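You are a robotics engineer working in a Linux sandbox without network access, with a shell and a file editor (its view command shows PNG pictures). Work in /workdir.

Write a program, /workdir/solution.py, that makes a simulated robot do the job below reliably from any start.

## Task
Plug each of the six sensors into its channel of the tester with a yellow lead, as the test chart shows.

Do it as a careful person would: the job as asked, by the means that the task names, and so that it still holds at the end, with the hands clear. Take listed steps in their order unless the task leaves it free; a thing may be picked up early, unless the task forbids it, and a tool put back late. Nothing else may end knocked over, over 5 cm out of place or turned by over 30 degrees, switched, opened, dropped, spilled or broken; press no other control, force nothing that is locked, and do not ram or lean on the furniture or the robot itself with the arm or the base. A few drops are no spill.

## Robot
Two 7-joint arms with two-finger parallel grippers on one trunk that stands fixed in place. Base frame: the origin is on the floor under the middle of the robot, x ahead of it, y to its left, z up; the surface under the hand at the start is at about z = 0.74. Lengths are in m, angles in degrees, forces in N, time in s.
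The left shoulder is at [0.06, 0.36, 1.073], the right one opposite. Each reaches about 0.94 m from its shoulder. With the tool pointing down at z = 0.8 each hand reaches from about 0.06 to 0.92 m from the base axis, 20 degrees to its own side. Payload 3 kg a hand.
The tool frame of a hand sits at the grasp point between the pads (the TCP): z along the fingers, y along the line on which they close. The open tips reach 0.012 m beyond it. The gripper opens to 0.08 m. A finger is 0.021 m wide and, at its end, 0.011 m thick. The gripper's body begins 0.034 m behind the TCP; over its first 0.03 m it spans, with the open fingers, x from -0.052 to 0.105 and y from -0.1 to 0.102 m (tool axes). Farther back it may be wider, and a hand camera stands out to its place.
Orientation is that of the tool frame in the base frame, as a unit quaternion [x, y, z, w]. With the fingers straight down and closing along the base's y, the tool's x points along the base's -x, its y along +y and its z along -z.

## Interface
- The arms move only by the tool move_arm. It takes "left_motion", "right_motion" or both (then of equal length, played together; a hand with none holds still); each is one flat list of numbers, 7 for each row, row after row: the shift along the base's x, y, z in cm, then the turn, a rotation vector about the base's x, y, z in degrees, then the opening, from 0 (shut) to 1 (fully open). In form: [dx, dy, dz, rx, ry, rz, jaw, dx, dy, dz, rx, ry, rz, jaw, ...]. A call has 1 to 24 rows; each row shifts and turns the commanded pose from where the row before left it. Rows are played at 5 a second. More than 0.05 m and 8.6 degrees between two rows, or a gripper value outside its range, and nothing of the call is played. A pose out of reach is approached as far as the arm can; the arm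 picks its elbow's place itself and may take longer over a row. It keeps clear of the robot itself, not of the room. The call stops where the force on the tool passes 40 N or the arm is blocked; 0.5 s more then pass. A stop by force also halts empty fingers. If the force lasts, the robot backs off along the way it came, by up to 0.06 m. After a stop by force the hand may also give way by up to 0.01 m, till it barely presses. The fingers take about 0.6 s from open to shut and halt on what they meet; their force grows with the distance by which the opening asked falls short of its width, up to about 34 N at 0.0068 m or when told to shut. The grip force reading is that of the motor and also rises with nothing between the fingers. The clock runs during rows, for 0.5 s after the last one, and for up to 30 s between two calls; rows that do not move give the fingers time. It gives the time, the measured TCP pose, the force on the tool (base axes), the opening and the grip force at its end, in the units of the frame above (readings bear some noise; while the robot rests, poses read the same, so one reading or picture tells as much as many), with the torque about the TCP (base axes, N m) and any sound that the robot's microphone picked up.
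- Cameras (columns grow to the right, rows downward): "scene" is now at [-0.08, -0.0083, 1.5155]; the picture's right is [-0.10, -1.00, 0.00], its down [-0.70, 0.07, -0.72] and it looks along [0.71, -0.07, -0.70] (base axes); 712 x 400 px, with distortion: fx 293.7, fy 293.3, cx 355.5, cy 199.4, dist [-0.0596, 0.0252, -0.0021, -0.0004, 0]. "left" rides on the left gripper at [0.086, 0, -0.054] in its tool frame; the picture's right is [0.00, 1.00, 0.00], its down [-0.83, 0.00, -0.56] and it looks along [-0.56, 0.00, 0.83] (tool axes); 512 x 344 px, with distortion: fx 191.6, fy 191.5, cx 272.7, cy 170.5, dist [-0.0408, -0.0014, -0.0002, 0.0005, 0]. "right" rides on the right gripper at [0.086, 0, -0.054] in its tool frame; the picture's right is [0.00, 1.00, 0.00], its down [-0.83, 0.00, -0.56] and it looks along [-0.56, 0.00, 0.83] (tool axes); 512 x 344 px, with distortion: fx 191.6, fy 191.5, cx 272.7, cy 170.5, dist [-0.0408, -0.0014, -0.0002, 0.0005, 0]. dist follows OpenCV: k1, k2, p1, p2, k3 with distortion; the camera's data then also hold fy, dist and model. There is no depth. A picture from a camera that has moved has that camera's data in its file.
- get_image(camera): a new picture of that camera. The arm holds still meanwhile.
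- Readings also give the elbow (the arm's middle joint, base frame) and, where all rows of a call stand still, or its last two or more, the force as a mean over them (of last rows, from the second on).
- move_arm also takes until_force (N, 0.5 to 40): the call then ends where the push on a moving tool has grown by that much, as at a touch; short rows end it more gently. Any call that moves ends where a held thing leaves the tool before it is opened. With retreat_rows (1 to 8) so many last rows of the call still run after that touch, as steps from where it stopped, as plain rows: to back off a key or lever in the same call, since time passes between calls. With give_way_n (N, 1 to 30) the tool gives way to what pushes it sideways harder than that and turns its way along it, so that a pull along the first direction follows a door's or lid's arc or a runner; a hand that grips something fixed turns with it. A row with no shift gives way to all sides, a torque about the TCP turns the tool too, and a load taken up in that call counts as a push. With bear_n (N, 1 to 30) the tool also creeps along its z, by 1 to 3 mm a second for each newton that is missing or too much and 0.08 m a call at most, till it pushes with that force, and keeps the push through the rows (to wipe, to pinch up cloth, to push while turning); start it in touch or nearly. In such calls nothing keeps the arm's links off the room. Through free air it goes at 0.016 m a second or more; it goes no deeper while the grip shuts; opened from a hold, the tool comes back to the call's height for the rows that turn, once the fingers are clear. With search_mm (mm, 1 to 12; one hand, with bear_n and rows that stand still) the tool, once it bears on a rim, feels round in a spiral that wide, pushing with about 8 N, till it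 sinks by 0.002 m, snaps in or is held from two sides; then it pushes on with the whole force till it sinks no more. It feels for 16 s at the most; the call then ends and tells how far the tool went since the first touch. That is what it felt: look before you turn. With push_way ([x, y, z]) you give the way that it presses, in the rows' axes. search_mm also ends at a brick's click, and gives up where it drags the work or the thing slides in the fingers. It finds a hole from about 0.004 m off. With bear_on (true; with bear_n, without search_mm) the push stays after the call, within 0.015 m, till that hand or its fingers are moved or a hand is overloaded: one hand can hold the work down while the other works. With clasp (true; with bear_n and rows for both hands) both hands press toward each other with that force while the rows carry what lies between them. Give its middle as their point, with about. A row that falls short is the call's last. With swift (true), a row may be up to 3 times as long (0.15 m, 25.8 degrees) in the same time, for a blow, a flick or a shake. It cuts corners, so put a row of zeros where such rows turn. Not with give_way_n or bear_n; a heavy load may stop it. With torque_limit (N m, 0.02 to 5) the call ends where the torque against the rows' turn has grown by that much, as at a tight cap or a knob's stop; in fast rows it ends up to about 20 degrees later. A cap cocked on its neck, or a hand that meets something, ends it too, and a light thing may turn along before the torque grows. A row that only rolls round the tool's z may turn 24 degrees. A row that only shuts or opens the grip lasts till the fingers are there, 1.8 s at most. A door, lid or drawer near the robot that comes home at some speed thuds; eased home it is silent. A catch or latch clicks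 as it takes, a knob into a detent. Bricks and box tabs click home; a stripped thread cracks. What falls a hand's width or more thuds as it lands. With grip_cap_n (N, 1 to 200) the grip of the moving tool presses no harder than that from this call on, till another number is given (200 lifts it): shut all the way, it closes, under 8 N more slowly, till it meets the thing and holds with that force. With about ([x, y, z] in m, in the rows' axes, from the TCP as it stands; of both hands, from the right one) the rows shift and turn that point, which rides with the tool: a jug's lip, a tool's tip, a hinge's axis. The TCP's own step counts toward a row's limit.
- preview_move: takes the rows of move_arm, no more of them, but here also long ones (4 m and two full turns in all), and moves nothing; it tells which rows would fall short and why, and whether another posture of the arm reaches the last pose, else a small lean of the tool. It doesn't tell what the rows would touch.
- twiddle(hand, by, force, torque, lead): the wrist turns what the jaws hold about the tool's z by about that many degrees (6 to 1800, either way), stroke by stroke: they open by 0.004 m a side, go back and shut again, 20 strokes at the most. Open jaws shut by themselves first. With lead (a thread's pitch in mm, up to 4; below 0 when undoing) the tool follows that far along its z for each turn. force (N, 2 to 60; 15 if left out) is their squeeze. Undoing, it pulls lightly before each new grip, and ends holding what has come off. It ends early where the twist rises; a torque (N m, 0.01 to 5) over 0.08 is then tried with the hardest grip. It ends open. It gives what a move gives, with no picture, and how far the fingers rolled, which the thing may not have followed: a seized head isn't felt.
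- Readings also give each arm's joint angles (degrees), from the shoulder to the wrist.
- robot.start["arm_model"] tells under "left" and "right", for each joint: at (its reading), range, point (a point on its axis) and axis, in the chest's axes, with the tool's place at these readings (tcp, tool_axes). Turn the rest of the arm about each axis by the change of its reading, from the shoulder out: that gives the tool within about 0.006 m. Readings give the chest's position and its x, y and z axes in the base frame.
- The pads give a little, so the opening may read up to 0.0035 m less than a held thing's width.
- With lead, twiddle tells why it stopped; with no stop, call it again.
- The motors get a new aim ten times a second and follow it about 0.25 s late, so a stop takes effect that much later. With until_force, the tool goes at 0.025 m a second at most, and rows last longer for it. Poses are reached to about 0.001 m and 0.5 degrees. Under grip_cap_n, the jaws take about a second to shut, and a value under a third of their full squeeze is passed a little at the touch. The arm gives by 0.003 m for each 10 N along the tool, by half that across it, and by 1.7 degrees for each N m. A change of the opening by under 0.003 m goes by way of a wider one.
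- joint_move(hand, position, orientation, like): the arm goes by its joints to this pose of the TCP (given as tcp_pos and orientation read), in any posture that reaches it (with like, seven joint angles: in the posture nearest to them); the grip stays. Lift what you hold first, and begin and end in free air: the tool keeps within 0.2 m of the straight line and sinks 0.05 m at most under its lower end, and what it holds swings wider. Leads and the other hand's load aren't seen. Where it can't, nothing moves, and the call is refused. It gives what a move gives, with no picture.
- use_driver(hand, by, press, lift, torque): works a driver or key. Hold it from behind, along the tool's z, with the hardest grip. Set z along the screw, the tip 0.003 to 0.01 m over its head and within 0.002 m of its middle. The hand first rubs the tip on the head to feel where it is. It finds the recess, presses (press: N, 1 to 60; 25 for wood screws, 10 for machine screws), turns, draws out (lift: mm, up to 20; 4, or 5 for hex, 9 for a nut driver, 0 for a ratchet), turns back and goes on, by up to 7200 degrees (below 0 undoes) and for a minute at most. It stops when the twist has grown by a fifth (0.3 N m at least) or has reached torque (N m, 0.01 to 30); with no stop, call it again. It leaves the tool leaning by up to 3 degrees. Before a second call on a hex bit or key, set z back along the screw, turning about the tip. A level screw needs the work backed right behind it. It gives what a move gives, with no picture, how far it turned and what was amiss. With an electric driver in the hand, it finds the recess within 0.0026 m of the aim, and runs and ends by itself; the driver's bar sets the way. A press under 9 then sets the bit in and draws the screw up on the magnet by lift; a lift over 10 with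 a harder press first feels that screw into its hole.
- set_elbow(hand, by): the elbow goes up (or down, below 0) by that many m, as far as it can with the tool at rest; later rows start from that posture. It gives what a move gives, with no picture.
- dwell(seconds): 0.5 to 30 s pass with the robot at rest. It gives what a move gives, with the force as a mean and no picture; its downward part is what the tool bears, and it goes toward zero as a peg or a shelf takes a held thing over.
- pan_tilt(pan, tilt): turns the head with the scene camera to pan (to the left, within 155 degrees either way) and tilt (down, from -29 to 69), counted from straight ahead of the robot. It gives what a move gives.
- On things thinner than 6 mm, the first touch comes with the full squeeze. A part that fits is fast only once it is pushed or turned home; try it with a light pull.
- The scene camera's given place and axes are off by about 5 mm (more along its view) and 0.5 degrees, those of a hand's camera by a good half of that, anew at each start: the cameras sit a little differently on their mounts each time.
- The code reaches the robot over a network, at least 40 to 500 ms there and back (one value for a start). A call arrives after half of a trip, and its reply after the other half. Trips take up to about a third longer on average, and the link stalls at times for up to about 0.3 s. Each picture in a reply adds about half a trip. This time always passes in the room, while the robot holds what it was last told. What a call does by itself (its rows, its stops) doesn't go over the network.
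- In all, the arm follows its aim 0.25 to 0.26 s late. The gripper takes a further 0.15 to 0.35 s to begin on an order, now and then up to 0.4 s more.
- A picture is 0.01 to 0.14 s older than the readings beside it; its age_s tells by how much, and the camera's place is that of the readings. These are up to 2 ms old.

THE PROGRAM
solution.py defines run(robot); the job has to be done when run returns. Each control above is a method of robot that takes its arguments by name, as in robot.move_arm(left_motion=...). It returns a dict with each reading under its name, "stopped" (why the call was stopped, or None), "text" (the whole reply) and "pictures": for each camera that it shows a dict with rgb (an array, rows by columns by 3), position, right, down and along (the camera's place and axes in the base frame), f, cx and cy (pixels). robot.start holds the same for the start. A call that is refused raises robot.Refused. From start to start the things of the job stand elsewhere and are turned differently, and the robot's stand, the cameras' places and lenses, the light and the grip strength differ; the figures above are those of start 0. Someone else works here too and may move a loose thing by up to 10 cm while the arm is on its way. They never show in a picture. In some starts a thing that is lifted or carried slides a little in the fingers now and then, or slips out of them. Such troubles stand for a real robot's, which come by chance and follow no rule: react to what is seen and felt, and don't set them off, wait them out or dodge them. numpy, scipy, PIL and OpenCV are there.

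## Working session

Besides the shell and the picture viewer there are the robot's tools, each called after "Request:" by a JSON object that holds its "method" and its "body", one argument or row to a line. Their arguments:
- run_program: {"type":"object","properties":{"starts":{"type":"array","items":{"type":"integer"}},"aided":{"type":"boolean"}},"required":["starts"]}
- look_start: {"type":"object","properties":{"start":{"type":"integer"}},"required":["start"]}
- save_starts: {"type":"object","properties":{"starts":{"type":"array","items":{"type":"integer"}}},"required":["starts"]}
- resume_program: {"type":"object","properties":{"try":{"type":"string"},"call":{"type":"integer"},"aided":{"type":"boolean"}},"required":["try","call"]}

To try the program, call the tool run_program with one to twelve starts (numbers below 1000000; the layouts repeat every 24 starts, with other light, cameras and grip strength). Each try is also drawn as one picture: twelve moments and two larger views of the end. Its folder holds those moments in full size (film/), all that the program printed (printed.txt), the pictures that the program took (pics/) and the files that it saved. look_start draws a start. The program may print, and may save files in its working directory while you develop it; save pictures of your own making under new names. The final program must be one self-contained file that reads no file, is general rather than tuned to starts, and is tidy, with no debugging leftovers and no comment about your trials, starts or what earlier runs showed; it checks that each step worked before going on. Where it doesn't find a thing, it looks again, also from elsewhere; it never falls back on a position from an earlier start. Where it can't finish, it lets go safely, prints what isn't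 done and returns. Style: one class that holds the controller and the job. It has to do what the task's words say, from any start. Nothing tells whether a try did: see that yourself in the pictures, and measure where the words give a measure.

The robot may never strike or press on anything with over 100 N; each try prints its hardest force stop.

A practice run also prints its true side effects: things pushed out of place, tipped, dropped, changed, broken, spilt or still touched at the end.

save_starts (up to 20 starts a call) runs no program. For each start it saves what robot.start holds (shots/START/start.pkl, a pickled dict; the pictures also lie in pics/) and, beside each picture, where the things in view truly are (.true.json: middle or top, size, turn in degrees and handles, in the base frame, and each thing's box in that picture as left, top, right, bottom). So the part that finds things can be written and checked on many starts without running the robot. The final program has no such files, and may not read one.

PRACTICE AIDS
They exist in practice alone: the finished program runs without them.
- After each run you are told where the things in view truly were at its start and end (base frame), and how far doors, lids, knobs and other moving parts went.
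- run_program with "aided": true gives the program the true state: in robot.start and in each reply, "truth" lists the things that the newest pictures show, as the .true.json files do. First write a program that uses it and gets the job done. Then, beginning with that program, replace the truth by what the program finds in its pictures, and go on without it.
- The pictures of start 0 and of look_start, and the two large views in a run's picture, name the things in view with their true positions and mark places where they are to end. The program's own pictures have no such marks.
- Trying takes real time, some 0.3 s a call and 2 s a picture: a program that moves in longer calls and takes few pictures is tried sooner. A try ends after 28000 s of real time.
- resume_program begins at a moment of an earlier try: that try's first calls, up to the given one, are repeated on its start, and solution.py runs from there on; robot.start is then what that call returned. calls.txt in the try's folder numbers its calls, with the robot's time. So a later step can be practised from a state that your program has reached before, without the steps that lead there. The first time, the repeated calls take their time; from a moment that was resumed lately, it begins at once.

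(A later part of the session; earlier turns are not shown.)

Request:
{"method": "run_program", "body": {
  "starts": [2017,2018,2019,2020,2021,2022,2023,2024],
  "aided": true
}}

```text
start 2017: the program ran to its end; ended at 746 s after 359 calls; force stops 1, the hardest at 40 N; side effects: none; picture: runs/020_start2017/film.png
truly, at the start (base frame, m): test lead middle [0.719, 0.388, 0.743]; test plug middle [0.672, 0.278, 0.747], turned 97.0 degrees; test plug middle [0.719, 0.269, 0.747], turned -48.0 degrees; test lead middle [0.698, 0.297, 0.744]; test plug middle [0.667, 0.183, 0.747], turned 69.0 degrees; test plug middle [0.715, 0.181, 0.747], turned 91.0 degrees; test lead middle [0.841, 0.346, 0.743]; test plug middle [0.798, 0.234, 0.747], turned 87.0 degrees; test plug middle [0.845, 0.226, 0.747], turned 66.0 degrees; test lead middle [0.55, -0.361, 0.742]; test plug middle [0.578, -0.245, 0.747], turned -67.0 degrees; test plug middle [0.621, -0.265, 0.747], turned -47.0 degrees; test lead middle [0.679, -0.362, 0.743]; test plug middle [0.666, -0.244, 0.747], turned -89.0 degrees; test plug middle [0.714, -0.248, 0.747], turned -108.0 degrees; test lead middle [0.83, -0.391, 0.743]
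truly, at the end (base frame, m): test lead middle [0.699, 0.023, 0.825]; test plug middle [0.65, 0.09, 0.817], turned -90.0 degrees; test plug middle [0.78, -0.006, 0.817], turned -91.0 degrees; test lead middle [0.72, -0.064, 0.86]; test plug middle [0.78, 0.041, 0.818], turned -91.0 degrees; test plug middle [0.65, -0.054, 0.817], turned 179.0 degrees; test lead middle [0.802, 0.255, 0.756]; test plug middle [0.708, 0.319, 0.747], turned -103.0 degrees; test plug middle [0.712, 0.232, 0.749], turned -20.0 degrees; test lead middle [0.718, -0.098, 0.812]; test plug middle [0.65, -0.15, 0.817], turned 89.0 degrees; test plug middle [0.78, -0.054, 0.817], turned 91.0 degrees; test lead middle [0.718, -0.036, 0.814]; test plug middle [0.65, -0.006, 0.817], turned 90.0 degrees; test plug middle [0.78, -0.101, 0.817], turned 90.0 degrees; test lead middle [0.72, -0.099, 0.82]
603 !! setback an arm can't get to its place
606 !! setback an arm can't get to its place
614 !! setback an arm can't get to its place
629 !! setback an arm can't get to its place
631 !! setback an arm can't get to its place
641 !! setback an arm can't get to its place
656 !! setback an arm can't get to its place
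664 !! setback an arm can't get to its place
666 !! setback an arm can't get to its place
681 !! setback an arm can't get to its place
Stopped: an arm can't get to its place
While clearing the hands: an arm can't get to its place
While clearing the hands: an arm can't get to its place
Not connected, counted from the left: sensors 2

start 2018: the program ran to its end; ended at 709 s after 366 calls; force stops 0; side effects: none; picture: runs/020_start2018/film.png
truly, at the start (base frame, m): test lead middle [0.569, 0.279, 0.743]; test plug middle [0.564, 0.159, 0.747], turned 105.0 degrees; test plug middle [0.611, 0.167, 0.747], turned 85.0 degrees; test lead middle [0.757, 0.339, 0.744]; test plug middle [0.69, 0.238, 0.747], turned 78.0 degrees; test plug middle [0.736, 0.223, 0.747], turned 68.0 degrees; test lead middle [0.781, 0.317, 0.744]; test plug middle [0.811, 0.198, 0.747], turned 9.0 degrees; test plug middle [0.855, 0.227, 0.747], turned 41.0 degrees; test lead middle [0.646, -0.394, 0.743]; test plug middle [0.592, -0.287, 0.747], turned -67.0 degrees; test plug middle [0.638, -0.274, 0.747], turned -90.0 degrees; test lead middle [0.72, -0.363, 0.743]; test plug middle [0.697, -0.241, 0.747], turned -62.0 degrees; test plug middle [0.746, -0.252, 0.747], turned -109.0 degrees; test lead middle [0.801, -0.381, 0.743]
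truly, at the end (base frame, m): test lead middle [0.718, 0.035, 0.813]; test plug middle [0.65, 0.09, 0.817], turned -90.0 degrees; test plug middle [0.78, -0.007, 0.818], turned -92.0 degrees; test lead middle [0.718, -0.028, 0.816]; test plug middle [0.651, -0.054, 0.818], turned -90.0 degrees; test plug middle [0.78, 0.041, 0.818], turned -90.0 degrees; test lead middle [0.729, 0.0, 0.88]; test plug middle [0.78, 0.09, 0.817], turned -92.0 degrees; test plug middle [0.649, 0.042, 0.817], turned -90.0 degrees; test lead middle [0.718, -0.097, 0.812]; test plug middle [0.651, -0.15, 0.817], turned 90.0 degrees; test plug middle [0.78, -0.054, 0.817], turned 90.0 degrees; test lead middle [0.717, -0.037, 0.817]; test plug middle [0.649, -0.006, 0.817], turned 90.0 degrees; test plug middle [0.78, -0.102, 0.817], turned 91.0 degrees; test lead middle [0.718, -0.101, 0.813]
All six sensors are connected.

start 2019: the program ran to its end; ended at 691 s after 364 calls; force stops 0; side effects: none; picture: runs/020_start2019/film.png
truly, at the start (base frame, m): test lead middle [0.662, 0.319, 0.744]; test plug middle [0.616, 0.203, 0.747], turned -35.0 degrees; test plug middle [0.663, 0.206, 0.747], turned 68.0 degrees; test lead middle [0.716, 0.323, 0.744]; test plug middle [0.7, 0.205, 0.747], turned -177.0 degrees; test plug middle [0.746, 0.208, 0.747], turned 174.0 degrees; test lead middle [0.854, 0.339, 0.743]; test plug middle [0.826, 0.223, 0.747], turned 94.0 degrees; test plug middle [0.874, 0.221, 0.747], turned 74.0 degrees; test lead middle [0.78, -0.443, 0.744]; test plug middle [0.725, -0.329, 0.747], turned 70.0 degrees; test plug middle [0.779, -0.331, 0.747], turned -72.0 degrees; test lead middle [0.675, -0.368, 0.743]; test plug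 middle [0.673, -0.249, 0.747], turned -93.0 degrees; test plug middle [0.72, -0.258, 0.747], turned -115.0 degrees; test lead middle [0.818, -0.36, 0.743]
truly, at the end (base frame, m): test lead middle [0.698, -0.018, 0.842]; test plug middle [0.78, -0.006, 0.817], turned -91.0 degrees; test plug middle [0.649, 0.09, 0.818], turned -90.0 degrees; test lead middle [0.721, -0.026, 0.814]; test plug middle [0.65, -0.054, 0.817], turned -90.0 degrees; test plug middle [0.779, 0.042, 0.818], turned -91.0 degrees; test lead middle [0.728, 0.002, 0.886]; test plug middle [0.78, 0.09, 0.817], turned -90.0 degrees; test plug middle [0.649, 0.042, 0.817], turned -91.0 degrees; test lead middle [0.749, 0.011, 0.843]; test plug middle [0.78, -0.102, 0.82], turned 89.0 degrees; test plug middle [0.65, -0.006, 0.818], turned 89.0 degrees; test lead middle [0.718, -0.099, 0.812]; test plug middle [0.65, -0.15, 0.817], turned 90.0 degrees; test plug middle [0.78, -0.054, 0.817], turned 92.0 degrees; test lead middle [0.718, -0.102, 0.814]
161 !! setback something is in the way of the fingers
205 !! setback an arm can't get to its place
All six sensors are connected.

start 2020: the program ran to its end; ended at 648 s after 316 calls; force stops 0; side effects: none; picture: runs/020_start2020/film.png
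truly, at the start (base frame, m): test lead middle [0.609, 0.318, 0.743]; test plug middle [0.594, 0.2, 0.747], turned 100.0 degrees; test plug middle [0.641, 0.203, 0.747], turned 80.0 degrees; test lead middle [0.726, 0.342, 0.743]; test plug middle [0.702, 0.225, 0.747], turned 96.0 degrees; test plug middle [0.75, 0.225, 0.747], turned 76.0 degrees; test lead middle [0.84, 0.305, 0.743]; test plug middle [0.863, 0.188, 0.747], turned 119.0 degrees; test plug middle [0.907, 0.206, 0.747], turned 99.0 degrees; test lead middle [0.619, -0.348, 0.743]; test plug middle [0.583, -0.234, 0.747], turned -78.0 degrees; test plug middle [0.631, -0.229, 0.747], turned -97.0 degrees; test lead middle [0.751, -0.341, 0.743]; test plug middle [0.697, -0.235, 0.747], turned -69.0 degrees; test plug middle [0.743, -0.222, 0.747], turned -88.0 degrees; test lead middle [0.886, -0.368, 0.743]
truly, at the end (base frame, m): test lead middle [0.717, 0.039, 0.813]; test plug middle [0.65, 0.09, 0.817], turned -90.0 degrees; test plug middle [0.78, -0.006, 0.817], turned -91.0 degrees; test lead middle [0.718, -0.025, 0.816]; test plug middle [0.65, -0.054, 0.817], turned -90.0 degrees; test plug middle [0.78, 0.042, 0.817], turned -92.0 degrees; test lead middle [0.84, 0.305, 0.743]; test plug middle [0.863, 0.188, 0.747], turned 119.0 degrees; test plug middle [0.907, 0.206, 0.747], turned 99.0 degrees; test lead middle [0.718, -0.099, 0.812]; test plug middle [0.65, -0.15, 0.817], turned 90.0 degrees; test plug middle [0.78, -0.054, 0.817], turned 91.0 degrees; test lead middle [0.719, -0.037, 0.815]; test plug middle [0.65, -0.006, 0.817], turned 90.0 degrees; test plug middle [0.78, -0.102, 0.817], turned 90.0 degrees; test lead middle [0.757, -0.384, 0.745]
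530 !! setback an arm can't get to its place
532 !! setback an arm can't get to its place
542 !! setback an arm can't get to its place
557 !! setback an arm can't get to its place
560 !! setback an arm can't get to its place
568 !! setback an arm can't get to its place
571 !! setback an arm can't get to its place
585 !! setback an arm can't get to its place
594 !! setback an arm can't get to its place
597 !! setback an arm can't get to its place
Stopped: an arm can't get to its place
Not connected, counted from the left: sensors 2 5

start 2021: the program ran to its end; ended at 649 s after 312 calls; force stops 0; side effects: none; picture: runs/020_start2021/film.png
truly, at the start (base frame, m): test lead middle [0.625, 0.288, 0.743]; test plug middle [0.599, 0.171, 0.747], turned 95.0 degrees; test plug middle [0.647, 0.17, 0.747], turned 75.0 degrees; test lead middle [0.729, 0.291, 0.744]; test plug middle [0.689, 0.179, 0.747], turned 166.0 degrees; test plug middle [0.736, 0.171, 0.747], turned 159.0 degrees; test lead middle [0.784, 0.313, 0.744]; test plug middle [0.818, 0.198, 0.747], turned 127.0 degrees; test plug middle [0.86, 0.221, 0.747], turned 138.0 degrees; test lead middle [0.612, -0.381, 0.743]; test plug middle [0.599, -0.262, 0.747], turned -89.0 degrees; test plug middle [0.647, -0.267, 0.747], turned -108.0 degrees; test lead middle [0.781, -0.341, 0.743]; test plug middle [0.701, -0.252, 0.747], turned -54.0 degrees; test plug middle [0.743, -0.227, 0.747], turned -73.0 degrees; test lead middle [0.889, -0.359, 0.743]
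truly, at the end (base frame, m): test lead middle [0.718, 0.036, 0.813]; test plug middle [0.65, 0.09, 0.817], turned -90.0 degrees; test plug middle [0.78, -0.007, 0.817], turned -91.0 degrees; test lead middle [0.721, -0.026, 0.815]; test plug middle [0.652, -0.054, 0.818], turned -90.0 degrees; test plug middle [0.78, 0.041, 0.817], turned -91.0 degrees; test lead middle [0.767, 0.286, 0.745]; test plug middle [0.84, 0.202, 0.747], turned -50.0 degrees; test plug middle [0.871, 0.231, 0.747], turned 157.0 degrees; test lead middle [0.718, -0.096, 0.812]; test plug middle [0.65, -0.15, 0.817], turned 90.0 degrees; test plug middle [0.78, -0.054, 0.817], turned 90.0 degrees; test lead middle [0.72, -0.035, 0.815]; test plug middle [0.65, -0.006, 0.817], turned 90.0 degrees; test plug middle [0.78, -0.102, 0.817], turned 90.0 degrees; test lead middle [0.764, -0.398, 0.744]
505 !! setback an arm can't get to its place
507 !! setback an arm can't get to its place
517 !! setback an arm can't get to its place
532 !! setback an arm can't get to its place
534 !! setback an arm can't get to its place
543 !! setback an arm can't get to its place
558 !! setback an arm can't get to its place
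567 !! setback an arm can't get to its place
583 !! setback an arm can't get to its place
585 !! setback an arm can't get to its place
Stopped: an arm can't get to its place
While clearing the hands: an arm can't get to its place
Not connected, counted from the left: sensors 2 5

start 2022: the program ran to its end; ended at 738 s after 353 calls; force stops 0; side effects: none; picture: runs/020_start2022/film.png
truly, at the start (base frame, m): test lead middle [0.602, 0.345, 0.743]; test plug middle [0.585, 0.226, 0.747], turned 100.0 degrees; test plug middle [0.633, 0.229, 0.747], turned 79.0 degrees; test lead middle [0.762, 0.313, 0.744]; test plug middle [0.681, 0.225, 0.747], turned 140.0 degrees; test plug middle [0.722, 0.2, 0.747], turned 177.0 degrees; test lead middle [0.788, 0.322, 0.746]; test plug middle [0.766, 0.198, 0.747], turned 88.0 degrees; test plug middle [0.812, 0.213, 0.747], turned 111.0 degrees; test lead middle [0.571, -0.4, 0.743]; test plug middle [0.61, -0.287, 0.747], turned -97.0 degrees; test plug middle [0.651, -0.311, 0.747], turned -126.0 degrees; test lead middle [0.689, -0.343, 0.743]; test plug middle [0.698, -0.224, 0.747], turned -100.0 degrees; test plug middle [0.744, -0.237, 0.747], turned -119.0 degrees; test lead middle [0.835, -0.395, 0.743]
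truly, at the end (base frame, m): test lead middle [0.712, 0.029, 0.813]; test plug middle [0.65, 0.09, 0.817], turned -90.0 degrees; test plug middle [0.78, -0.006, 0.817], turned -91.0 degrees; test lead middle [0.719, -0.029, 0.817]; test plug middle [0.65, -0.054, 0.817], turned -90.0 degrees; test plug middle [0.78, 0.042, 0.817], turned -91.0 degrees; test lead middle [0.728, -0.003, 0.873]; test plug middle [0.78, 0.09, 0.817], turned -91.0 degrees; test plug middle [0.649, 0.042, 0.817], turned -90.0 degrees; test lead middle [0.717, -0.098, 0.811]; test plug middle [0.65, -0.15, 0.817], turned 90.0 degrees; test plug middle [0.78, -0.054, 0.817], turned 90.0 degrees; test lead middle [0.72, -0.038, 0.813]; test plug middle [0.65, -0.006, 0.817], turned 90.0 degrees; test plug middle [0.78, -0.102, 0.817], turned 90.0 degrees; test lead middle [0.718, -0.102, 0.813]
All six sensors are connected.

start 2023: the program ran to its end; ended at 762 s after 309 calls; force stops 0; side effects: none; picture: runs/020_start2023/film.png
truly, at the start (base frame, m): test lead middle [0.624, 0.328, 0.743]; test plug middle [0.614, 0.209, 0.747], turned 89.0 degrees; test plug middle [0.662, 0.215, 0.747], turned 96.0 degrees; test lead middle [0.639, 0.243, 0.744]; test plug middle [0.684, 0.132, 0.747], turned 81.0 degrees; test plug middle [0.724, 0.158, 0.747], turned 23.0 degrees; test lead middle [0.79, 0.32, 0.743]; test plug middle [0.767, 0.202, 0.747], turned 97.0 degrees; test plug middle [0.815, 0.203, 0.747], turned 76.0 degrees; test lead middle [0.648, -0.411, 0.743]; test plug middle [0.616, -0.296, 0.747], turned -80.0 degrees; test plug middle [0.664, -0.293, 0.747], turned -99.0 degrees; test lead middle [0.732, -0.341, 0.743]; test plug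 middle [0.699, -0.226, 0.747], turned -80.0 degrees; test plug middle [0.747, -0.223, 0.747], turned -99.0 degrees; test lead middle [0.871, -0.334, 0.743]
truly, at the end (base frame, m): test lead middle [0.634, 0.348, 0.744]; test plug middle [0.634, 0.23, 0.748], turned 86.0 degrees; test plug middle [0.654, 0.238, 0.747], turned -82.0 degrees; test lead middle [0.716, 0.035, 0.813]; test plug middle [0.65, 0.09, 0.817], turned -90.0 degrees; test plug middle [0.78, -0.005, 0.817], turned -91.0 degrees; test lead middle [0.719, -0.026, 0.816]; test plug middle [0.65, -0.054, 0.817], turned -90.0 degrees; test plug middle [0.78, 0.042, 0.817], turned -91.0 degrees; test lead middle [0.718, -0.096, 0.811]; test plug middle [0.651, -0.15, 0.818], turned 90.0 degrees; test plug middle [0.78, -0.054, 0.817], turned 90.0 degrees; test lead middle [0.719, -0.038, 0.814]; test plug middle [0.651, -0.006, 0.817], turned 90.0 degrees; test plug middle [0.78, -0.102, 0.817], turned 91.0 degrees; test lead middle [0.749, -0.355, 0.747]
602 !! setback an arm can't get to its place
605 !! setback an arm can't get to its place
615 !! setback an arm can't get to its place
631 !! setback an arm can't get to its place
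634 !! setback an arm can't get to its place
643 !! setback an arm can't get to its place
661 !! setback an arm can't get to its place
665 !! setback an arm can't get to its place
675 !! setback an arm can't get to its place
692 !! setback an arm can't get to its place
Stopped: an arm can't get to its place
While clearing the hands: an arm can't get to its place
While clearing the hands: an arm can't get to its place
Not connected, counted from the left: sensors 2 5

start 2024: the program ran to its end; ended at 721 s after 354 calls; force stops 0; side effects: none; picture: runs/020_start2024/film.png
truly, at the start (base frame, m): test lead middle [0.566, 0.335, 0.743]; test plug middle [0.585, 0.217, 0.747], turned 90.0 degrees; test plug middle [0.63, 0.234, 0.747], turned 85.0 degrees; test lead middle [0.782, 0.289, 0.743]; test plug middle [0.708, 0.195, 0.747], turned 69.0 degrees; test plug middle [0.751, 0.174, 0.747], turned 49.0 degrees; test lead middle [0.866, 0.335, 0.743]; test plug middle [0.835, 0.219, 0.747], turned 93.0 degrees; test plug middle [0.883, 0.216, 0.747], turned 73.0 degrees; test lead middle [0.603, -0.37, 0.743]; test plug middle [0.576, -0.253, 0.747], turned -82.0 degrees; test plug middle [0.624, -0.252, 0.747], turned -101.0 degrees; test lead middle [0.753, -0.34, 0.743]; test plug middle [0.682, -0.25, 0.747], turned -50.0 degrees; test plug middle [0.72, -0.221, 0.747], turned 97.0 degrees; test lead middle [0.842, -0.384, 0.743]
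truly, at the end (base frame, m): test lead middle [0.704, 0.024, 0.824]; test plug middle [0.65, 0.09, 0.817], turned -90.0 degrees; test plug middle [0.78, -0.006, 0.817], turned -92.0 degrees; test lead middle [0.715, -0.022, 0.819]; test plug middle [0.65, -0.054, 0.817], turned -90.0 degrees; test plug middle [0.78, 0.043, 0.817], turned -92.0 degrees; test lead middle [0.731, 0.003, 0.887]; test plug middle [0.78, 0.091, 0.817], turned -92.0 degrees; test plug middle [0.65, 0.042, 0.817], turned -90.0 degrees; test lead middle [0.719, -0.098, 0.812]; test plug middle [0.651, -0.15, 0.817], turned 90.0 degrees; test plug middle [0.78, -0.054, 0.817], turned 91.0 degrees; test lead middle [0.719, -0.037, 0.815]; test plug middle [0.65, -0.006, 0.817], turned 90.0 degrees; test plug middle [0.78, -0.102, 0.817], turned 91.0 degrees; test lead middle [0.732, -0.06, 0.878]
All six sensors are connected.
```

```bash
cd /workdir; awk '$1>498 && $1<545' runs/020_start2020/log.txt | cut -c1-330; echo; awk '$1>570 && $1<607' runs/020_start2017/log.txt | cut -c1-330
```

```text
 499.4   pic 52 left []
 499.4   pic 53 left []
 499.4   pic 54 left []
 499.4 spot 0.41266045 [ 0.6172 -0.147   0.939 ]
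 499.4 spot 0.6404991 [ 0.6632 -0.287   0.939 ]
 499.4 spot 0.9001261 [ 0.6312 -0.285   0.939 ]
 503.4   pic 55 left []
 503.4   pic 56 left []
 503.4   pic 57 left []
 503.4 spot 0.9624101 [ 0.6492 -0.273   0.939 ]
 503.4 spot 0.79416835 [ 0.6332 -0.255   0.939 ]
 503.4 spot 0.5948028 [ 0.6412 -0.229   0.939 ]
 507.4   pic 58 left []
 507.4   pic 59 left []
 507.4   pic 60 left []
 507.4 spot 0.85352874 [ 0.6372 -0.233   0.939 ]
 507.4 spot 0.96387523 [ 0.6592 -0.227   0.939 ]
 507.4 spot 0.87746626 [ 0.6912 -0.231   0.939 ]
 511.3   pic 61 left []
 511.3   pic 62 left []
 511.3   pic 63 left []
 511.3 spot 0.9929909 [ 0.6592 -0.247   0.939 ]
 511.3 spot 0.991 [ 0.6612 -0.245   0.939 ]
 511.3 spot 0.991 [ 0.6612 -0.245   0.939 ]
 513.5    moved {'l': [0.585, -0.155, 0.945, 0.062, 66.077, 0.096]} [[-1.0, -0.0, 1.0]] [[20, 40, 39, 103, -113, 63, -55]]
 513.5   pic 64 left []
 513.5 hanging [ 0.6654 -0.2434  0.9399] 12.963502662653966 0.9712885336415946
 516.6    moved {'l': [0.612, -0.256, 0.943, 13.023, 65.693, 0.065]} [[0.0, -0.0, 1.0]] [[38, 62, 36, 64, -104, 78, -68]]
 516.6   pic 65 left []
 516.6 hanging [ 0.6662 -0.244   0.9394] 9.35997601272728 0.9369132128625984 [ 0.0275  0.014  -0.9995]
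 519.3    moved {'l': [0.662, -0.245, 0.941, 12.833, 66.117, 0.142]} [[1.0, -0.0, -1.0]] [[36, 67, 37, 55, -107, 74, -72]]
 522.0 shut left 0.0125 28.7
 522.0   pic 66 left []
 522.0 HELD left true-mine [ -16.2   94.3 -122.4] tilt 0 yaw 90.0
 522.0 == advance 5 10 ['left', 'right'] [] right {'left': {'tip': array([-0.0229, -0.    ,  0.0146]), 'tilt': 66, 'true': True}, 'right': {'tip': array([-0.0271,  0.    ,  0.0221]), 'tilt': 68.0, 'true': True}}
 526.6    moved {'r': [0.659, -0.249, 1.271, 180.211, 8.946, 0.246], 'l': [0.599, -0.22, 0.96, -0.029, 66.331, -0.255]} [[-1.0, 1.0, 1.0], [-1.0, -0.0, -0.0]] [[1, 22, 13, 58, -3, 110, 13], [26, 48, 39, 88, -111, 65, -62]]
 528.6   >> right hand out of reach, approached as far as the arm can: row 7 (row 7: the arm is stretched; short by 0.002 m and 5.0 degrees)
 528.6    moved {'r': [0.658, -0.257, 1.266, 197.149, 19.902, 0.09], 'l': [0.598, -0.22, 0.96, -0.029, 66.173, -0.255]} [[-2.0, 33.0, 16.0], [-2.0, -0.0, -0.0]] [[2, 38, 12, 31, 3, 129, 31], [26, 48, 39, 88, -111, 65, -62]]
 529.9   >> right hand out of reach, approached as far as the arm can: row 3 (row 3: the arm is stretched; short by 0.003 m and 3.0 degrees)
 529.9    moved {'r': [0.657, -0.259, 1.264, 199.345, 21.405, -0.093], 'l': [0.599, -0.22, 0.96, -0.029, 66.173, -0.255]} [[-3.0, 31.0, 14.0], [-1.0, -0.0, -0.0]] [[0, 38, 14, 32, 3, 129, 34], [26, 48, 39, 88, -111, 65, -62]]
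 529.9 !! setback an arm can't get to its place
 529.9 == advance 5 10 ['left', 'right'] [] right {'left': {'tip': array([-0.0229, -0.    ,  0.0146]), 'tilt': 66, 'true': True}, 'right': {'tip': array([-0.0271,  0.    ,  0.0221]), 'tilt': 68.0, 'true': True}}
 531.1   >> right hand out of reach, approached as far as the arm can: row 3 (row 3: the arm is stretched; short by 0.001 m and 4.0 degrees)
 531.1    moved {'r': [0.655, -0.259, 1.263, 201.628, 22.889, 0.029], 'l': [0.599, -0.22, 0.96, -0.029, 66.173, -0.255]} [[-5.0, 31.0, 13.0], [-1.0, -1.0, 1.0]] [[0, 41, 15, 27, 4, 132, 37], [26, 48, 39, 88, -111, 65, -62]]
 532.3   >> right hand out of reach, approached as far as the arm can: row 3 (row 3: the arm is stretched; short by 0.003 m and 3.0 degrees)
 532.3    moved {'r': [0.654, -0.261, 1.262, 203.973, 24.546, 0.018], 'l': [0.599, -0.221, 0.96, -0.029, 66.173, -0.255]} [[-6.0, 29.0, 12.0], [-1.0, -1.0, 0.0]] [[-1, 42, 15, 25, 6, 133, 40], [26, 48, 39, 88, -111, 65, -62]]
 532.3 !! setback an arm can't get to its place
 532.3 == advance 5 10 ['left', 'right'] [] right {'left': {'tip': array([-0.0229, -0.    ,  0.0146]), 'tilt': 66, 'true': True}, 'right': {'tip': array([-0.0271,  0.    ,  0.0221]), 'tilt': 68.0, 'true': True}}
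 533.6   >> right hand out of reach, approached as far as the arm can: row 3 (row 3: the arm is stretched; short by 0.003 m and 4.0 degrees)
 533.6    moved {'r': [0.653, -0.262, 1.259, 206.595, 26.022, -0.028], 'l': [0.6, -0.22, 0.959, -0.029, 66.173, -0.255]} [[-7.0, 28.0, 9.0], [-0.0, -0.0, -1.0]] [[-1, 44, 15, 23, 8, 135, 43], [26, 48, 39, 88, -111, 65, -62]]
 537.4    moved {'r': [0.658, -0.29, 1.25, 269.931, 68.212, 0.247], 'l': [0.599, -0.22, 0.96, -0.13, 65.663, 0.221]} [[-2.0, 0.0, -0.0], [-1.0, -0.0, 0.0]] [[-25, 10, 15, 95, 64, 94, 73], [26, 48, 39, 87, -110, 65, -63]]
 540.6   >> right hand out of reach, approached as far as the arm can: row 12 (row 12: the arm is stretched; short by 0.003 m and 7.0 degrees)
 540.6    moved {'r': [0.659, -0.269, 1.26, 224.027, 38.183, -0.056], 'l': [0.6, -0.22, 0.96, -0.068, 65.663, 0.317]} [[-1.0, -19.0, -10.0], [0.0, -0.0, 0.0]] [[-10, 44, 22, 28, 20, 132, 64], [26, 48, 39, 87, -110, 65, -63]]
 542.0   >> right hand out of reach, approached as far as the arm can: row 4 (row 4: the arm is stretched; short by 0.003 m and 3.0 degrees)
 542.0    moved {'r': [0.656, -0.266, 1.257, 218.484, 34.017, -0.075], 'l': [0.6, -0.22, 0.96, 0.288, 66.076, -0.187]} [[-4.0, -16.0, -13.0], [-0.0, -0.0, -0.0]] [[-9, 45, 27, 26, 11, 133, 59], [26, 48, 39, 87, -111, 65, -62]]
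 542.0 !! setback an arm can't get to its place
 542.0 == advance 5 10 ['left', 'right'] [] right {'left': {'tip': array([-0.0229, -0.    ,  0.0146]), 'tilt': 66, 'true': True}, 'right': {'tip': array([-0.0271,  0.    ,  0.0221]), 'tilt': 68.0, 'true': True}}
 543.2   >> right hand out of reach, approached as far as the arm can: row 3 (row 3: the arm is stretched; short by 0.003 m and 5.0 degrees)
 543.2    moved {'r': [0.654, -0.265, 1.259, 214.982, 31.316, -0.115], 'l': [0.6, -0.22, 0.96, 0.192, 66.014, -0.125]} [[-6.0, -15.0, -11.0], [1.0, -0.0, 0.0]] [[-8, 44, 26, 26, 8, 133, 55], [26, 48, 39, 87, -111, 65, -63]]

 571.3    moved {'l': [0.848, 0.235, 0.787, 91.35, -22.097, -0.149]} [[0.0, 0.0, 0.0]] [[-11, 75, 33, 49, -11, 59, -84]]
 573.9    moved {'l': [0.8, 0.284, 0.957, 90.484, -11.195, 0.047]} [[-0.0, -0.0, -0.0]] [[-20, 47, 35, 74, -15, 64, -78]]
 573.9 == advance 0 7 ['left'] [] right {'left': {'tip': array([-0.0273, -0.    ,  0.0219]), 'tilt': 68.0, 'true': True}, 'right': None}
 578.7    moved {'l': [0.66, 0.29, 1.311, 90.006, 9.164, 0.081], 'r': [0.53, -0.12, 1.02, 0.13, 66.076, 0.221]} [[0.0, 1.0, 1.0], [0.0, -0.0, 0.0]] [[-16, 18, 35, 62, -20, 105, -77], [2, -8, 28, 144, -123, 31, -35]]
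 582.9    moved {'l': [0.66, 0.18, 1.31, 90.006, 9.164, 0.081], 'r': [0.531, 0.2, 0.979, -0.158, 66.014, 0.034]} [[0.0, -1.0, 0.0], [1.0, 0.0, -1.0]] [[0, 28, 36, 47, -26, 113, -66], [27, 37, 39, 102, -106, 66, -57]]
 586.0   pic 62 right [([0.654, 0.254, 0.94], -82.0, 1), ([0.66, 0.177, 1.298], 90.0, 60)]
 586.0   pic 63 right [([0.654, 0.254, 0.94], -82.0, 1), ([0.66, 0.177, 1.298], 90.0, 60)]
 586.0   pic 64 right [([0.654, 0.253, 0.94], -82.0, 1), ([0.66, 0.177, 1.298], 90.0, 60)]
 586.0 spot 0.9932918 [0.6581 0.2535 0.94  ]
 586.0 spot 0.9932918 [0.6581 0.2535 0.94  ]
 586.0 spot 0.99575734 [0.6581 0.2515 0.94  ]
 587.9    moved {'r': [0.582, 0.162, 0.944, -0.068, 65.918, -0.317]} [[-1.0, 0.0, -1.0]] [[22, 40, 36, 102, -112, 62, -55]]
 587.9   pic 65 right [([0.654, 0.251, 0.94], -82.0, 1), ([0.66, 0.177, 1.298], 90.0, 60)]
 587.9 hanging [0.6525 0.2475 0.9434] 8.866947442106358 0.9598251843478554
 590.7    moved {'r': [0.598, 0.24, 0.947, -8.437, 65.989, -0.28]} [[0.0, 0.0, 0.0]] [[28, 49, 35, 86, -115, 56, -63]]
 590.7   pic 66 right [([0.654, 0.251, 0.94], -82.0, 1), ([0.66, 0.177, 1.298], 90.0, 60)]
 590.7 hanging [0.6545 0.2497 0.9409] 7.632604055562638 0.9506162654680922 [-0.0199 -0.0036 -0.9998]
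 593.5    moved {'r': [0.649, 0.249, 0.944, -8.902, 66.123, 0.225]} [[-0.0, -0.0, 0.0]] [[27, 56, 35, 75, -116, 52, -69]]
 595.8 shut right 0.0127 35.7
 595.8   pic 67 right [([0.655, 0.249, 0.94], -81.0, 1), ([0.66, 0.177, 1.298], 90.0, 60)]
 595.8 HELD right true-mine [ 0.5  0.  -0.9] tilt 1 yaw -81.0
 595.8 == advance 0 7 ['left', 'right'] [] left {'left': {'tip': array([-0.0273, -0.    ,  0.0219]), 'tilt': 68.0, 'true': True}, 'right': {'tip': array([-0.0242, -0.    ,  0.0153]), 'tilt': 66, 'true': True}}
 600.1    moved {'l': [0.661, 0.25, 1.269, 179.877, 9.29, -0.105], 'r': [0.6, 0.22, 0.96, 0.0, 65.601, 0.0]} [[1.0, 0.0, -1.0], [-0.0, 0.0, 0.0]] [[-9, 24, 29, 57, -9, 110, 16], [28, 47, 36, 87, -109, 63, -63]]
 602.1   >> left hand out of reach, approached as far as the arm can: row 7 (row 7: the arm is stretched; short by 0.002 m and 5.0 degrees)
 602.1    moved {'l': [0.66, 0.256, 1.265, 197.035, 20.016, -0.087], 'r': [0.599, 0.22, 0.96, -0.255, 66.173, -0.029]} [[-1.0, -33.0, 15.0], [-1.0, -1.0, -0.0]] [[-2, 41, 26, 28, -6, 130, 34], [28, 47, 36, 88, -110, 63, -62]]
 603.3   >> left hand out of reach, approached as far as the arm can: row 3 (row 3: the arm is stretched; short by 0.002 m and 3.0 degrees)
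 603.3    moved {'l': [0.658, 0.257, 1.263, 199.318, 21.499, -0.151], 'r': [0.6, 0.219, 0.96, -0.096, 66.077, -0.062]} [[-2.0, -33.0, 13.0], [-0.0, -1.0, 0.0]] [[-3, 42, 26, 27, -5, 131, 36], [28, 47, 36, 88, -110, 63, -62]]
 603.3 !! setback an arm can't get to its place
 603.3 == advance 0 7 ['left', 'right'] [] left {'left': {'tip': array([-0.0273, -0.    ,  0.0219]), 'tilt': 68.0, 'true': True}, 'right': {'tip': array([-0.0242, -0.    ,  0.0153]), 'tilt': 66, 'true': True}}
 604.5   >> left hand out of reach, approached as far as the arm can: row 3 (row 3: the arm is stretched; short by 0.002 m and 3.0 degrees)
 604.5    moved {'l': [0.656, 0.26, 1.261, 201.624, 22.999, -0.05], 'r': [0.599, 0.219, 0.96, -0.096, 66.077, -0.062]} [[-4.0, -30.0, 11.0], [-1.0, -1.0, 0.0]] [[-3, 42, 24, 28, -2, 132, 38], [28, 47, 36, 88, -110, 63, -62]]
 605.9   >> left hand out of reach, approached as far as the arm can: row 4 (row 4: the arm is stretched; short by 0.003 m and 5.0 degrees)
 605.9    moved {'l': [0.654, 0.262, 1.258, 206.698, 26.125, -0.023], 'r': [0.6, 0.22, 0.96, 0.0, 66.077, 0.0]} [[-6.0, -28.0, 8.0], [-0.0, 0.0, 0.0]] [[-5, 43, 25, 27, 2, 133, 44], [28, 47, 36, 87, -110, 63, -62]]
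 605.9 !! setback an arm can't get to its place
 605.9 == advance 0 7 ['left', 'right'] [] left {'left': {'tip': array([-0.0273, -0.    ,  0.0219]), 'tilt': 68.0, 'true': True}, 'right': {'tip': array([-0.0242, -0.    ,  0.0153]), 'tilt': 66, 'true': True}}
```

```bash
cd /workdir; awk '$1>140 && $1<225' runs/020_start2019/log.txt | cut -c1-300; for r in runs/020*; do echo $r; grep -E "HELD|insert " $r/log.txt | awk '{$1="";print}' | sed 's/true-mine//; s/yaw.*//; s/HELD//' | paste - - - - - | cut -c1-220; done | head -30
```

```text
 141.4    moved {'l': [0.583, -0.15, 0.832, 0.032, 67.158, -0.159]} [[-0.0, -1.0, -1.0]] [[33, 48, 23, 99, -117, 60, -42]]
 143.6    moved {'l': [0.524, -0.149, 0.962, 0.032, 66.999, -0.159]} [[1.0, 1.0, 0.0]] [[31, 29, 29, 112, -106, 61, -49]]
 148.4    moved {'l': [0.549, 0.349, 1.101, 89.82, 13.808, -0.141]} [[-1.0, -1.0, 1.0]] [[-1, -11, 7, 126, -14, 66, -79]]
 148.4 == advance 2 6 [] [] right {'left': None, 'right': None}
 150.9    moved {'l': [0.719, 0.193, 1.001, 90.282, 14.462, 0.291]} [[-1.0, 2.0, 1.0]] [[9, 30, 11, 87, -20, 70, -63]]
 150.9   pic 20 left []
 150.9 plans [(13.5, array([0.6649, 0.2076]), 0.98, array([ 78., -31.,   0.]), True), (14.1, array([0.6178, 0.2051]), 0.99, array([ 81., -31.,   0.]), True), (14.6, array([0.6998, 0.2075]), 0.99, array([ 94., -31.,   0.]), True), (14.9, array([0.7454, 0.2106]), 1.0, array([ 96., -31.,   0.]), True),
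 150.9 preview every row is in reach
 156.2    moved {'l': [0.656, 0.23, 0.887, 77.88, -31.138, -0.345]} [[1.0, -1.0, 0.0]] [[-24, 31, 32, 112, 20, 47, -112]]
 158.0    moved {'l': [0.666, 0.216, 0.796, 77.844, -31.281, 0.054]} [[-0.0, 1.0, -1.0]] [[-20, 44, 29, 107, 17, 40, -113]]
 158.0   pic 21 left []
 158.0 relook [(array([-0.0025,  0.0001,  0.    ]), 0.9024786)]
 160.0    moved {'l': [0.666, 0.215, 0.769, 77.718, -30.808, 0.24]} [[-1.0, -1.0, -0.0]] [[-19, 47, 28, 106, 16, 38, -113]]
 161.4   >> stopped in row 4 (left hand): the force on the tool changed by as much as was asked; the commanded pose now lies on the row's line, as far along as the tool got
 161.4 down [-0.0001 -0.0009  0.0081 -0.0647  0.1922  0.2397] [-0.4, -0.3, 0.4]
 161.4 !! setback something is in the way of the fingers
 161.4 == advance 2 6 [] [] right {'left': None, 'right': None}
 163.9    moved {'l': [0.647, 0.215, 0.949, 77.863, -31.195, -0.016]} [[1.0, 0.0, -1.0]] [[-26, 24, 36, 112, 22, 52, -109]]
 166.5    moved {'l': [0.55, 0.349, 1.101, 89.98, 14.13, -0.161]} [[-0.0, -1.0, 1.0]] [[-26, -12, 31, 127, -9, 65, -83]]
 169.1    moved {'l': [0.719, 0.192, 1.0, 90.131, 14.22, 0.392]} [[-1.0, 1.0, -0.0]] [[-8, 34, 33, 86, -32, 74, -57]]
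 169.1   pic 22 left []
 169.1 plans [(14.1, array([0.6177, 0.2053]), 0.99, array([ 81., -31.,   0.]), True), (14.6, array([0.7   , 0.2071]), 0.99, array([ 94., -31.,   0.]), True), (14.9, array([0.7452, 0.2099]), 1.0, array([ 95., -31.,   0.]), True), (16.5, array([0.6647, 0.208 ]), 0.95, array([ 78., -31.,   0.]), True),
 169.1 preview every row is in reach
 174.4    moved {'l': [0.606, 0.229, 0.885, 81.352, -31.236, -0.397]} [[0.0, 1.0, -1.0]] [[-50, 36, 58, 125, 2, 37, -97]]
 176.1    moved {'l': [0.618, 0.213, 0.798, 81.187, -30.924, -0.082]} [[-1.0, -0.0, 1.0]] [[-39, 47, 47, 120, -4, 30, -96]]
 176.1   pic 23 left []
 176.1 relook [(array([-0.0022, -0.0012,  0.    ]), 0.980336)]
 178.1    moved {'l': [0.62, 0.213, 0.769, 81.187, -30.924, -0.082]} [[1.0, -0.0, -0.0]] [[-37, 51, 44, 118, -5, 28, -97]]
 179.4    moved {'l': [0.619, 0.212, 0.757, 81.213, -30.964, 0.428]} [[0.0, -1.0, 0.0]] [[-36, 52, 44, 117, -6, 28, -97]]
 179.4 down [ 0.0002 -0.001   0.0004 -0.0707  0.0363  0.4285] [0.0, -0.6, 0.2]
 181.6 shut left 0.0124 26.9
 182.9    moved {'l': [0.62, 0.213, 0.787, 81.213, -30.964, 0.428]} [[1.0, 1.0, -0.0]] [[-38, 48, 46, 119, -4, 30, -96]]
 185.5    moved {'l': [0.618, 0.264, 0.956, 81.44, -20.416, -0.058]} [[-1.0, 0.0, -1.0]] [[-51, 22, 59, 122, 2, 47, -94]]
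 185.5 == advance 2 6 ['left'] [] right {'left': {'tip': array([-0.0219, -0.    ,  0.0259]), 'tilt': 59.0, 'true': True}, 'right': None}
 190.3    moved {'l': [0.66, 0.291, 1.312, 74.794, 0.182, -0.139], 'r': [0.531, -0.118, 1.019, 0.192, 65.918, 0.125]} [[-0.0, 1.0, 2.0], [1.0, 2.0, -1.0]] [[-35, 21, 58, 64, -19, 104, -88], [21, -7, 10, 145, -123, 34, -37]]
 194.4    moved {'l': [0.66, 0.179, 1.309, 74.885, 0.182, -0.139], 'r': [0.529, 0.199, 0.98, 0.0, 65.76, 0.0]} [[0.0, -1.0, -1.0], [-1.0, -1.0, 0.0]] [[-17, 28, 56, 54, -25, 107, -77], [40, 32, 22, 102, -99, 59, -56]]
 197.5   pic 24 right [([0.66, 0.176, 1.296], 73.0, 59), ([0.684, 0.246, 0.937], -118.0, 1)]
 197.5   pic 25 right [([0.66, 0.176, 1.296], 73.0, 59), ([0.684, 0.245, 0.937], -118.0, 1)]
 197.5   pic 26 right [([0.66, 0.176, 1.296], 73.0, 59), ([0.684, 0.245, 0.937], -118.0, 1)]
 197.5 spot 1.0 [0.6786 0.2467 0.9394]
 197.5 spot 0.99925035 [0.6786 0.2467 0.9394]
 197.5 spot 0.99823195 [0.6786 0.2467 0.9394]
 199.5    moved {'r': [0.604, 0.157, 0.944, 0.0, 66.331, 0.0]} [[0.0, 1.0, 0.0]] [[36, 37, 18, 99, -106, 52, -53]]
 199.5   pic 27 right [([0.66, 0.176, 1.296], 73.0, 59), ([0.684, 0.244, 0.937], -118.0, 1)]
 199.5 hanging [0.6849 0.2456 0.9374] -30.399780151155454 0.9607063784537462
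 203.0   >> right hand out of reach, approached as far as the arm can: row 6 (row 6: the arm is stretched; short by 0.013 m and 3.0 degrees)
 203.0    moved {'r': [0.632, 0.255, 0.94, 25.65, 65.891, -0.046]} [[-6.0, -18.0, -0.0]] [[54, 77, 19, 29, -86, 83, -77]]
 203.0   pic 28 right [([0.66, 0.176, 1.296], 73.0, 59), ([0.684, 0.244, 0.937], -118.0, 1)]
 203.0 hanging [0.6847 0.2452 0.938 ] -28.307900927164557 0.9561725125024928 [ 0.03   -0.0083 -0.9995]
 204.5   >> right hand out of reach, approached as far as the arm can: row 2 (row 2: the arm is stretched; short by 0.009 m and 1.0 degrees)
 204.5    moved {'r': [0.634, 0.253, 0.941, 25.805, 65.898, -0.079]} [[-46.0, 5.0, 0.0]] [[54, 80, 19, 24, -86, 83, -79]]
 205.4   >> right hand out of reach, approached as far as the arm can: row 1 (row 1: the arm is stretched; short by 0.003 m and 0.0 degrees)
 205.4    moved {'r': [0.636, 0.252, 0.941, 25.643, 65.736, -0.081]} [[-45.0, 4.0, 0.0]] [[55, 80, 17, 23, -84, 82, -80]]
 205.4 !! setback an arm can't get to its place
 205.4 == advance 2 6 ['left'] [] left {'left': {'tip': array([-0.0219, -0.    ,  0.0259]), 'tilt': 59.0, 'true': True}, 'right': None}
 209.6    moved {'l': [0.66, 0.18, 1.31, 104.954, -0.0, 0.0], 'r': [0.529, 0.2, 0.981, 0.129, 66.331, 0.221]} [[0.0, -1.0, -0.0], [-1.0, -0.0, 1.0]] [[-15, 27, 51, 54, -21, 107, -49], [42, 32, 20, 101, -98, 58, -55]]
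 212.6   pic 29 right [([0.661, 0.177, 1.296], 104.0, 59), ([0.657, 0.243, 0.937], -90.0, 3)]
 212.6   pic 30 right [([0.661, 0.177, 1.296], 104.0, 59), ([0.657, 0.243, 0.937], -90.0, 3)]
 212.6   pic 31 right [([0.661, 0.177, 1.296], 104.0, 59), ([0.657, 0.243, 0.937], -90.0, 3)]
 212.6 spot 0.9865836 [0.6499 0.2431 0.9399]
 212.6 spot 0.98584795 [0.6499 0.2431 0.9399]
 212.6 spot 0.9865836 [0.6499 0.2431 0.9399]
 214.4    moved {'r': [0.574, 0.152, 0.944, -0.351, 66.014, -0.091]} [[-1.0, -1.0, -1.0]] [[38, 33, 16, 104, -105, 53, -50]]
 214.4   pic 32 right [([0.661, 0.177, 1.296], 104.0, 59), ([0.657, 0.243, 0.937], -90.0, 3)]
 214.4 hanging [0.6577 0.2442 0.9371] 4.575971031205604 0.9555679865549641
 217.1    moved {'r': [0.603, 0.241, 0.94, -4.008, 65.817, -0.136]} [[-0.0, 1.0, -0.0]] [[42, 47, 17, 83, -102, 52, -61]]
 217.1   pic 33 right [([0.661, 0.177, 1.296], 104.0, 59), ([0.657, 0.243, 0.937], -90.0, 3)]
 217.1 hanging [0.657  0.2433 0.9383] 1.3977639980309817 0.9553761647655631 [ 0.0547 -0.0155 -0.9984]
 219.8    moved {'r': [0.654, 0.243, 0.942, -4.484, 65.979, -0.041]} [[1.0, 0.0, 1.0]] [[40, 53, 16, 72, -102, 48, -66]]
 221.9 shut right 0.0128 27.1
 221.9   pic 34 right [([0.661, 0.177, 1.296], 104.0, 59), ([0.658, 0.244, 0.936], -83.0, 1)]
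 221.9 HELD right true-mine [ 1.   0.4 -2.3] tilt 1 yaw -83.0
 221.9 == advance 2 6 ['left', 'right'] [] left {'left': {'tip': array([-0.0219, -0.    ,  0.0259]), 'tilt': 59.0, 'true': True}, 'right': {'tip': array([-0.0243,  0.    ,  0.0147]), 'tilt': 66, 'true': True}}
runs/020_start2017
  left  [-0.1 0.4 -1. ] tilt 2 	  right  [ 0.2 -0.7 -2.7] tilt 0 	 insert right 3 0 1 [ 0.3 1.5 -7.2]	  left  [-0.5 0.1 -1.4] tilt 2 	 insert left 11 0 1 [ 1. 1.2 -8.1]
  right  [-0. 0.1 -1.2] tilt 1 	  left  [-0.1 2.4 -2.8] tilt 3 	 insert left 2 0 1 [-0.1 -1.5 -6.6]	  right  [ 0. 0.1 -1.8] tilt 1 	 insert right 6 0 1 [-0.8 0.5 -8.3]
  left  [-1. -0.4 -1.2] tilt 2 	  right  [ 0.1 -0.8 -3.9] tilt 5 	 insert right 4 0 1 [-0.4 3.3 -6.7]	  left  [-1.5 -0.2 -0.8] tilt 2 	 insert left 8 0 1 [ 0.9 0.7 -9. ]
  right  [ 4.2 0.5 -1.4] tilt 1 	  left  [-0.4 0.6 -2.5] tilt 8 	 insert left 1 0 1 [-0.6 -1.1 -7.5]	  right  [ 4.1 0.2 -2.1] tilt 2 	 insert right 9 0 1 [-4.8 1.1 -8.5]
  left  [ -3.9 97.2 -124.6] tilt 1 	  right  [ 0.1 49.3 -49.9] tilt 2 	 insert right 5 0 1 [-0.1 1.4 -7.1]	  left  [ 25.8 -38.2 -92.7] tilt 1 	 insert left 10 0 1 [-0.2 1. -8.6]
  right  [ 0.5 0. -0.9] tilt 1 				
runs/020_start2018
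  left  [-2.1 0.8 2.4] tilt 1 	  right  [-0.4 -0.5 -1.9] tilt 0 	 insert right 3 0 1 [ 0.8 0.3 -7. ]	  left  [-2.2 -0.3 2.8] tilt 1 	 insert left 11 0 1 [ 4.1 -0.1 -11.3]
  right  [-2.1 -0.5 3.3] tilt 2 	  left  [ 0.2 0.9 -0.1] tilt 11 	 insert left 2 0 1 [ 0.5 -2.8 -8. ]	  right  [-2.4 0.4 3.4] tilt 2 	 insert right 6 0 1 [ 1.6 0.8 -12.1]
  left  [-1.7 0.1 1.3] tilt 1 	  right  [ 0.1 -1.6 -1.5] tilt 1 	 insert right 4 0 1 [ 0.9 0.9 -7.5]	  left  [-1.5 -0.1 1.1] tilt 1 	 insert left 8 0 1 [ 0.6 0.4 -10.3]
  right  [-0. -0.4 -0. ] tilt 1 	  left  [-0.3 3.2 0. ] tilt 6 	 insert left 1 0 1 [-0.3 -3.1 -9.3]	  right  [ 0.2 0.1 -0.7] tilt 2 	 insert right 9 0 1 [ 1.2 0.2 -8.2]
  left  [ -3.4 99.4 -122.5] tilt 2 	  right  [ 1. 47.8 -49.6] tilt 1 	 insert right 5 0 1 [ 1.1 0.1 -7.9]	  left  [ 27.9 -39.5 -91.9] tilt 2 	 insert left 10 0 1 [ 1.5 0. -11.9]
  right  [-0.1 0.3 1.1] tilt 2 	  left  [-0.3 0.5 -0. ] tilt 1 	 insert left 0 0 1 [ 0.2 0.9 -10. ]	  right  [-1.1 -0.2 0.8] tilt 2 	 insert right 7 0 1 [ -0.7 0.6 -10.1]
runs/020_start2019
  left  [ 1.2 0.2 -1.6] tilt 1 	  right  [ 0. -0.3 0.1] tilt 1 	 insert right 3 0 1 [ 0.3 -0.9 -10. ]	  left  [ 1.2 -0.2 -1.9] tilt 1 	 insert left 11 0 1 [-0.8 -0.5 -9.3]
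  right  [ 1. 0.4 -2.3] tilt 1 	  left  [ 0.6 0.8 -2.2] tilt 0 	 insert left 2 0 1 [-0.2 -0.9 -8.1]	  right  [ 1.1 0.5 -1.5] tilt 1 	 insert right 6 0 1 [-1. -1.1 -5.8]
  left  [-0.4 -0.2 -1.4] tilt 2 	  right  [ 0.4 -0.7 -0.4] tilt 1 	 insert right 4 0 1 [ 0. -0.8 -9.4]	  left  [-0.4 0. -1.1] tilt 1 	 insert left 8 0 1 [-0.3 -0.6 -9. ]
  right  [-0.4 0.1 -0.8] tilt 1 	  left  [-0.3 0.2 -3.3] tilt 0 	 insert left 1 0 1 [ 0.2 -0.4 -7.4]	  right  [ 0.1 0.6 -0.4] tilt 1 	 insert right 9 0 1 [ 0.5 -0.8 -9.6]
  left  [ -2.7 99.2 -126.3] tilt 1 	  right  [ 1.5 46.6 -46.6] tilt 1 	 insert right 5 0 1 [ -0.1 0.1 -10.2]	  left  [ 25.7 -41.1 -93.3] tilt 1 	 insert left 10 0 1 [ 0.1 -0.5 -9.2]
  right  [-0.1 0.4 -1.9] tilt 1 	  left  [ 0.5 1.1 -2.2] tilt 2 	 insert left 0 0 1 [ 0.4 -1.3 -8.1]	  right  [-0.4 -0. -2. ] tilt 1 	 insert right 7 0 1 [-0.6 -0.6 -8.1]
runs/020_start2020
  left  [-1.1 -0.1 -0. ] tilt 2 	  right  [ 0.2 -1. -1.8] tilt 2 	 insert right 3 0 1 [ 0.5 0.3 -8.1]	  left  [-0.7 0.4 0.2] tilt 1 	 insert left 11 0 1 [ 0.9 -0.2 -9.6]
  right  [-1.4 -0.6 1.6] tilt 1 	  left  [0. 0.8 0.1] tilt 0 	 insert left 2 0 1 [-0.2 0.6 -9.8]	  right  [-1.2 -0.5 1.8] tilt 1 	 insert right 6 0 1 [ -0.3 0.1 -10.8]
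  left  [-1.8 0.2 2.2] tilt 1 	  right  [ 0.2 -0.3 -2.5] tilt 0 	 insert right 4 0 1 [ 0.4 0.2 -7. ]	  left  [-1. -0.4 2. ] tilt 1 	 insert left 8 0 1 [ 0.8 0.2 -11.3]
  right  [ 1.5 -0.1 0. ] tilt 1 	  left  [-0.4 0.1 -0.6] tilt 1 	 insert left 1 0 1 [-0.1 0.3 -9.5]	  right  [1.4 0.5 0.5] tilt 1 	 insert right 9 0 1 [ -0.9 0. -10. ]
  left  [ -16.2 94.3 -122.4] tilt 0 				
runs/020_start2021
  left  [ 1.3 0.1 -0.7] tilt 1 	  right  [ 0.1 -0.6 -1.9] tilt 2 	 insert right 3 0 1 [-0.1 0.2 -8.1]	  left  [ 0.8 0.3 -0.8] tilt 1 	 insert left 11 0 1 [-0.7 -0.1 -9.4]
  right  [ 0.1 -0.4 -0.6] tilt 1 	  left  [ 0.2 0.7 -2. ] tilt 5 	 insert left 2 0 1 [ 0.1 -2.1 -7.7]	  right  [-0.4 0. -1.1] tilt 1 	 insert right 6 0 1 [ 0.3 -0.6 -10.5]
```

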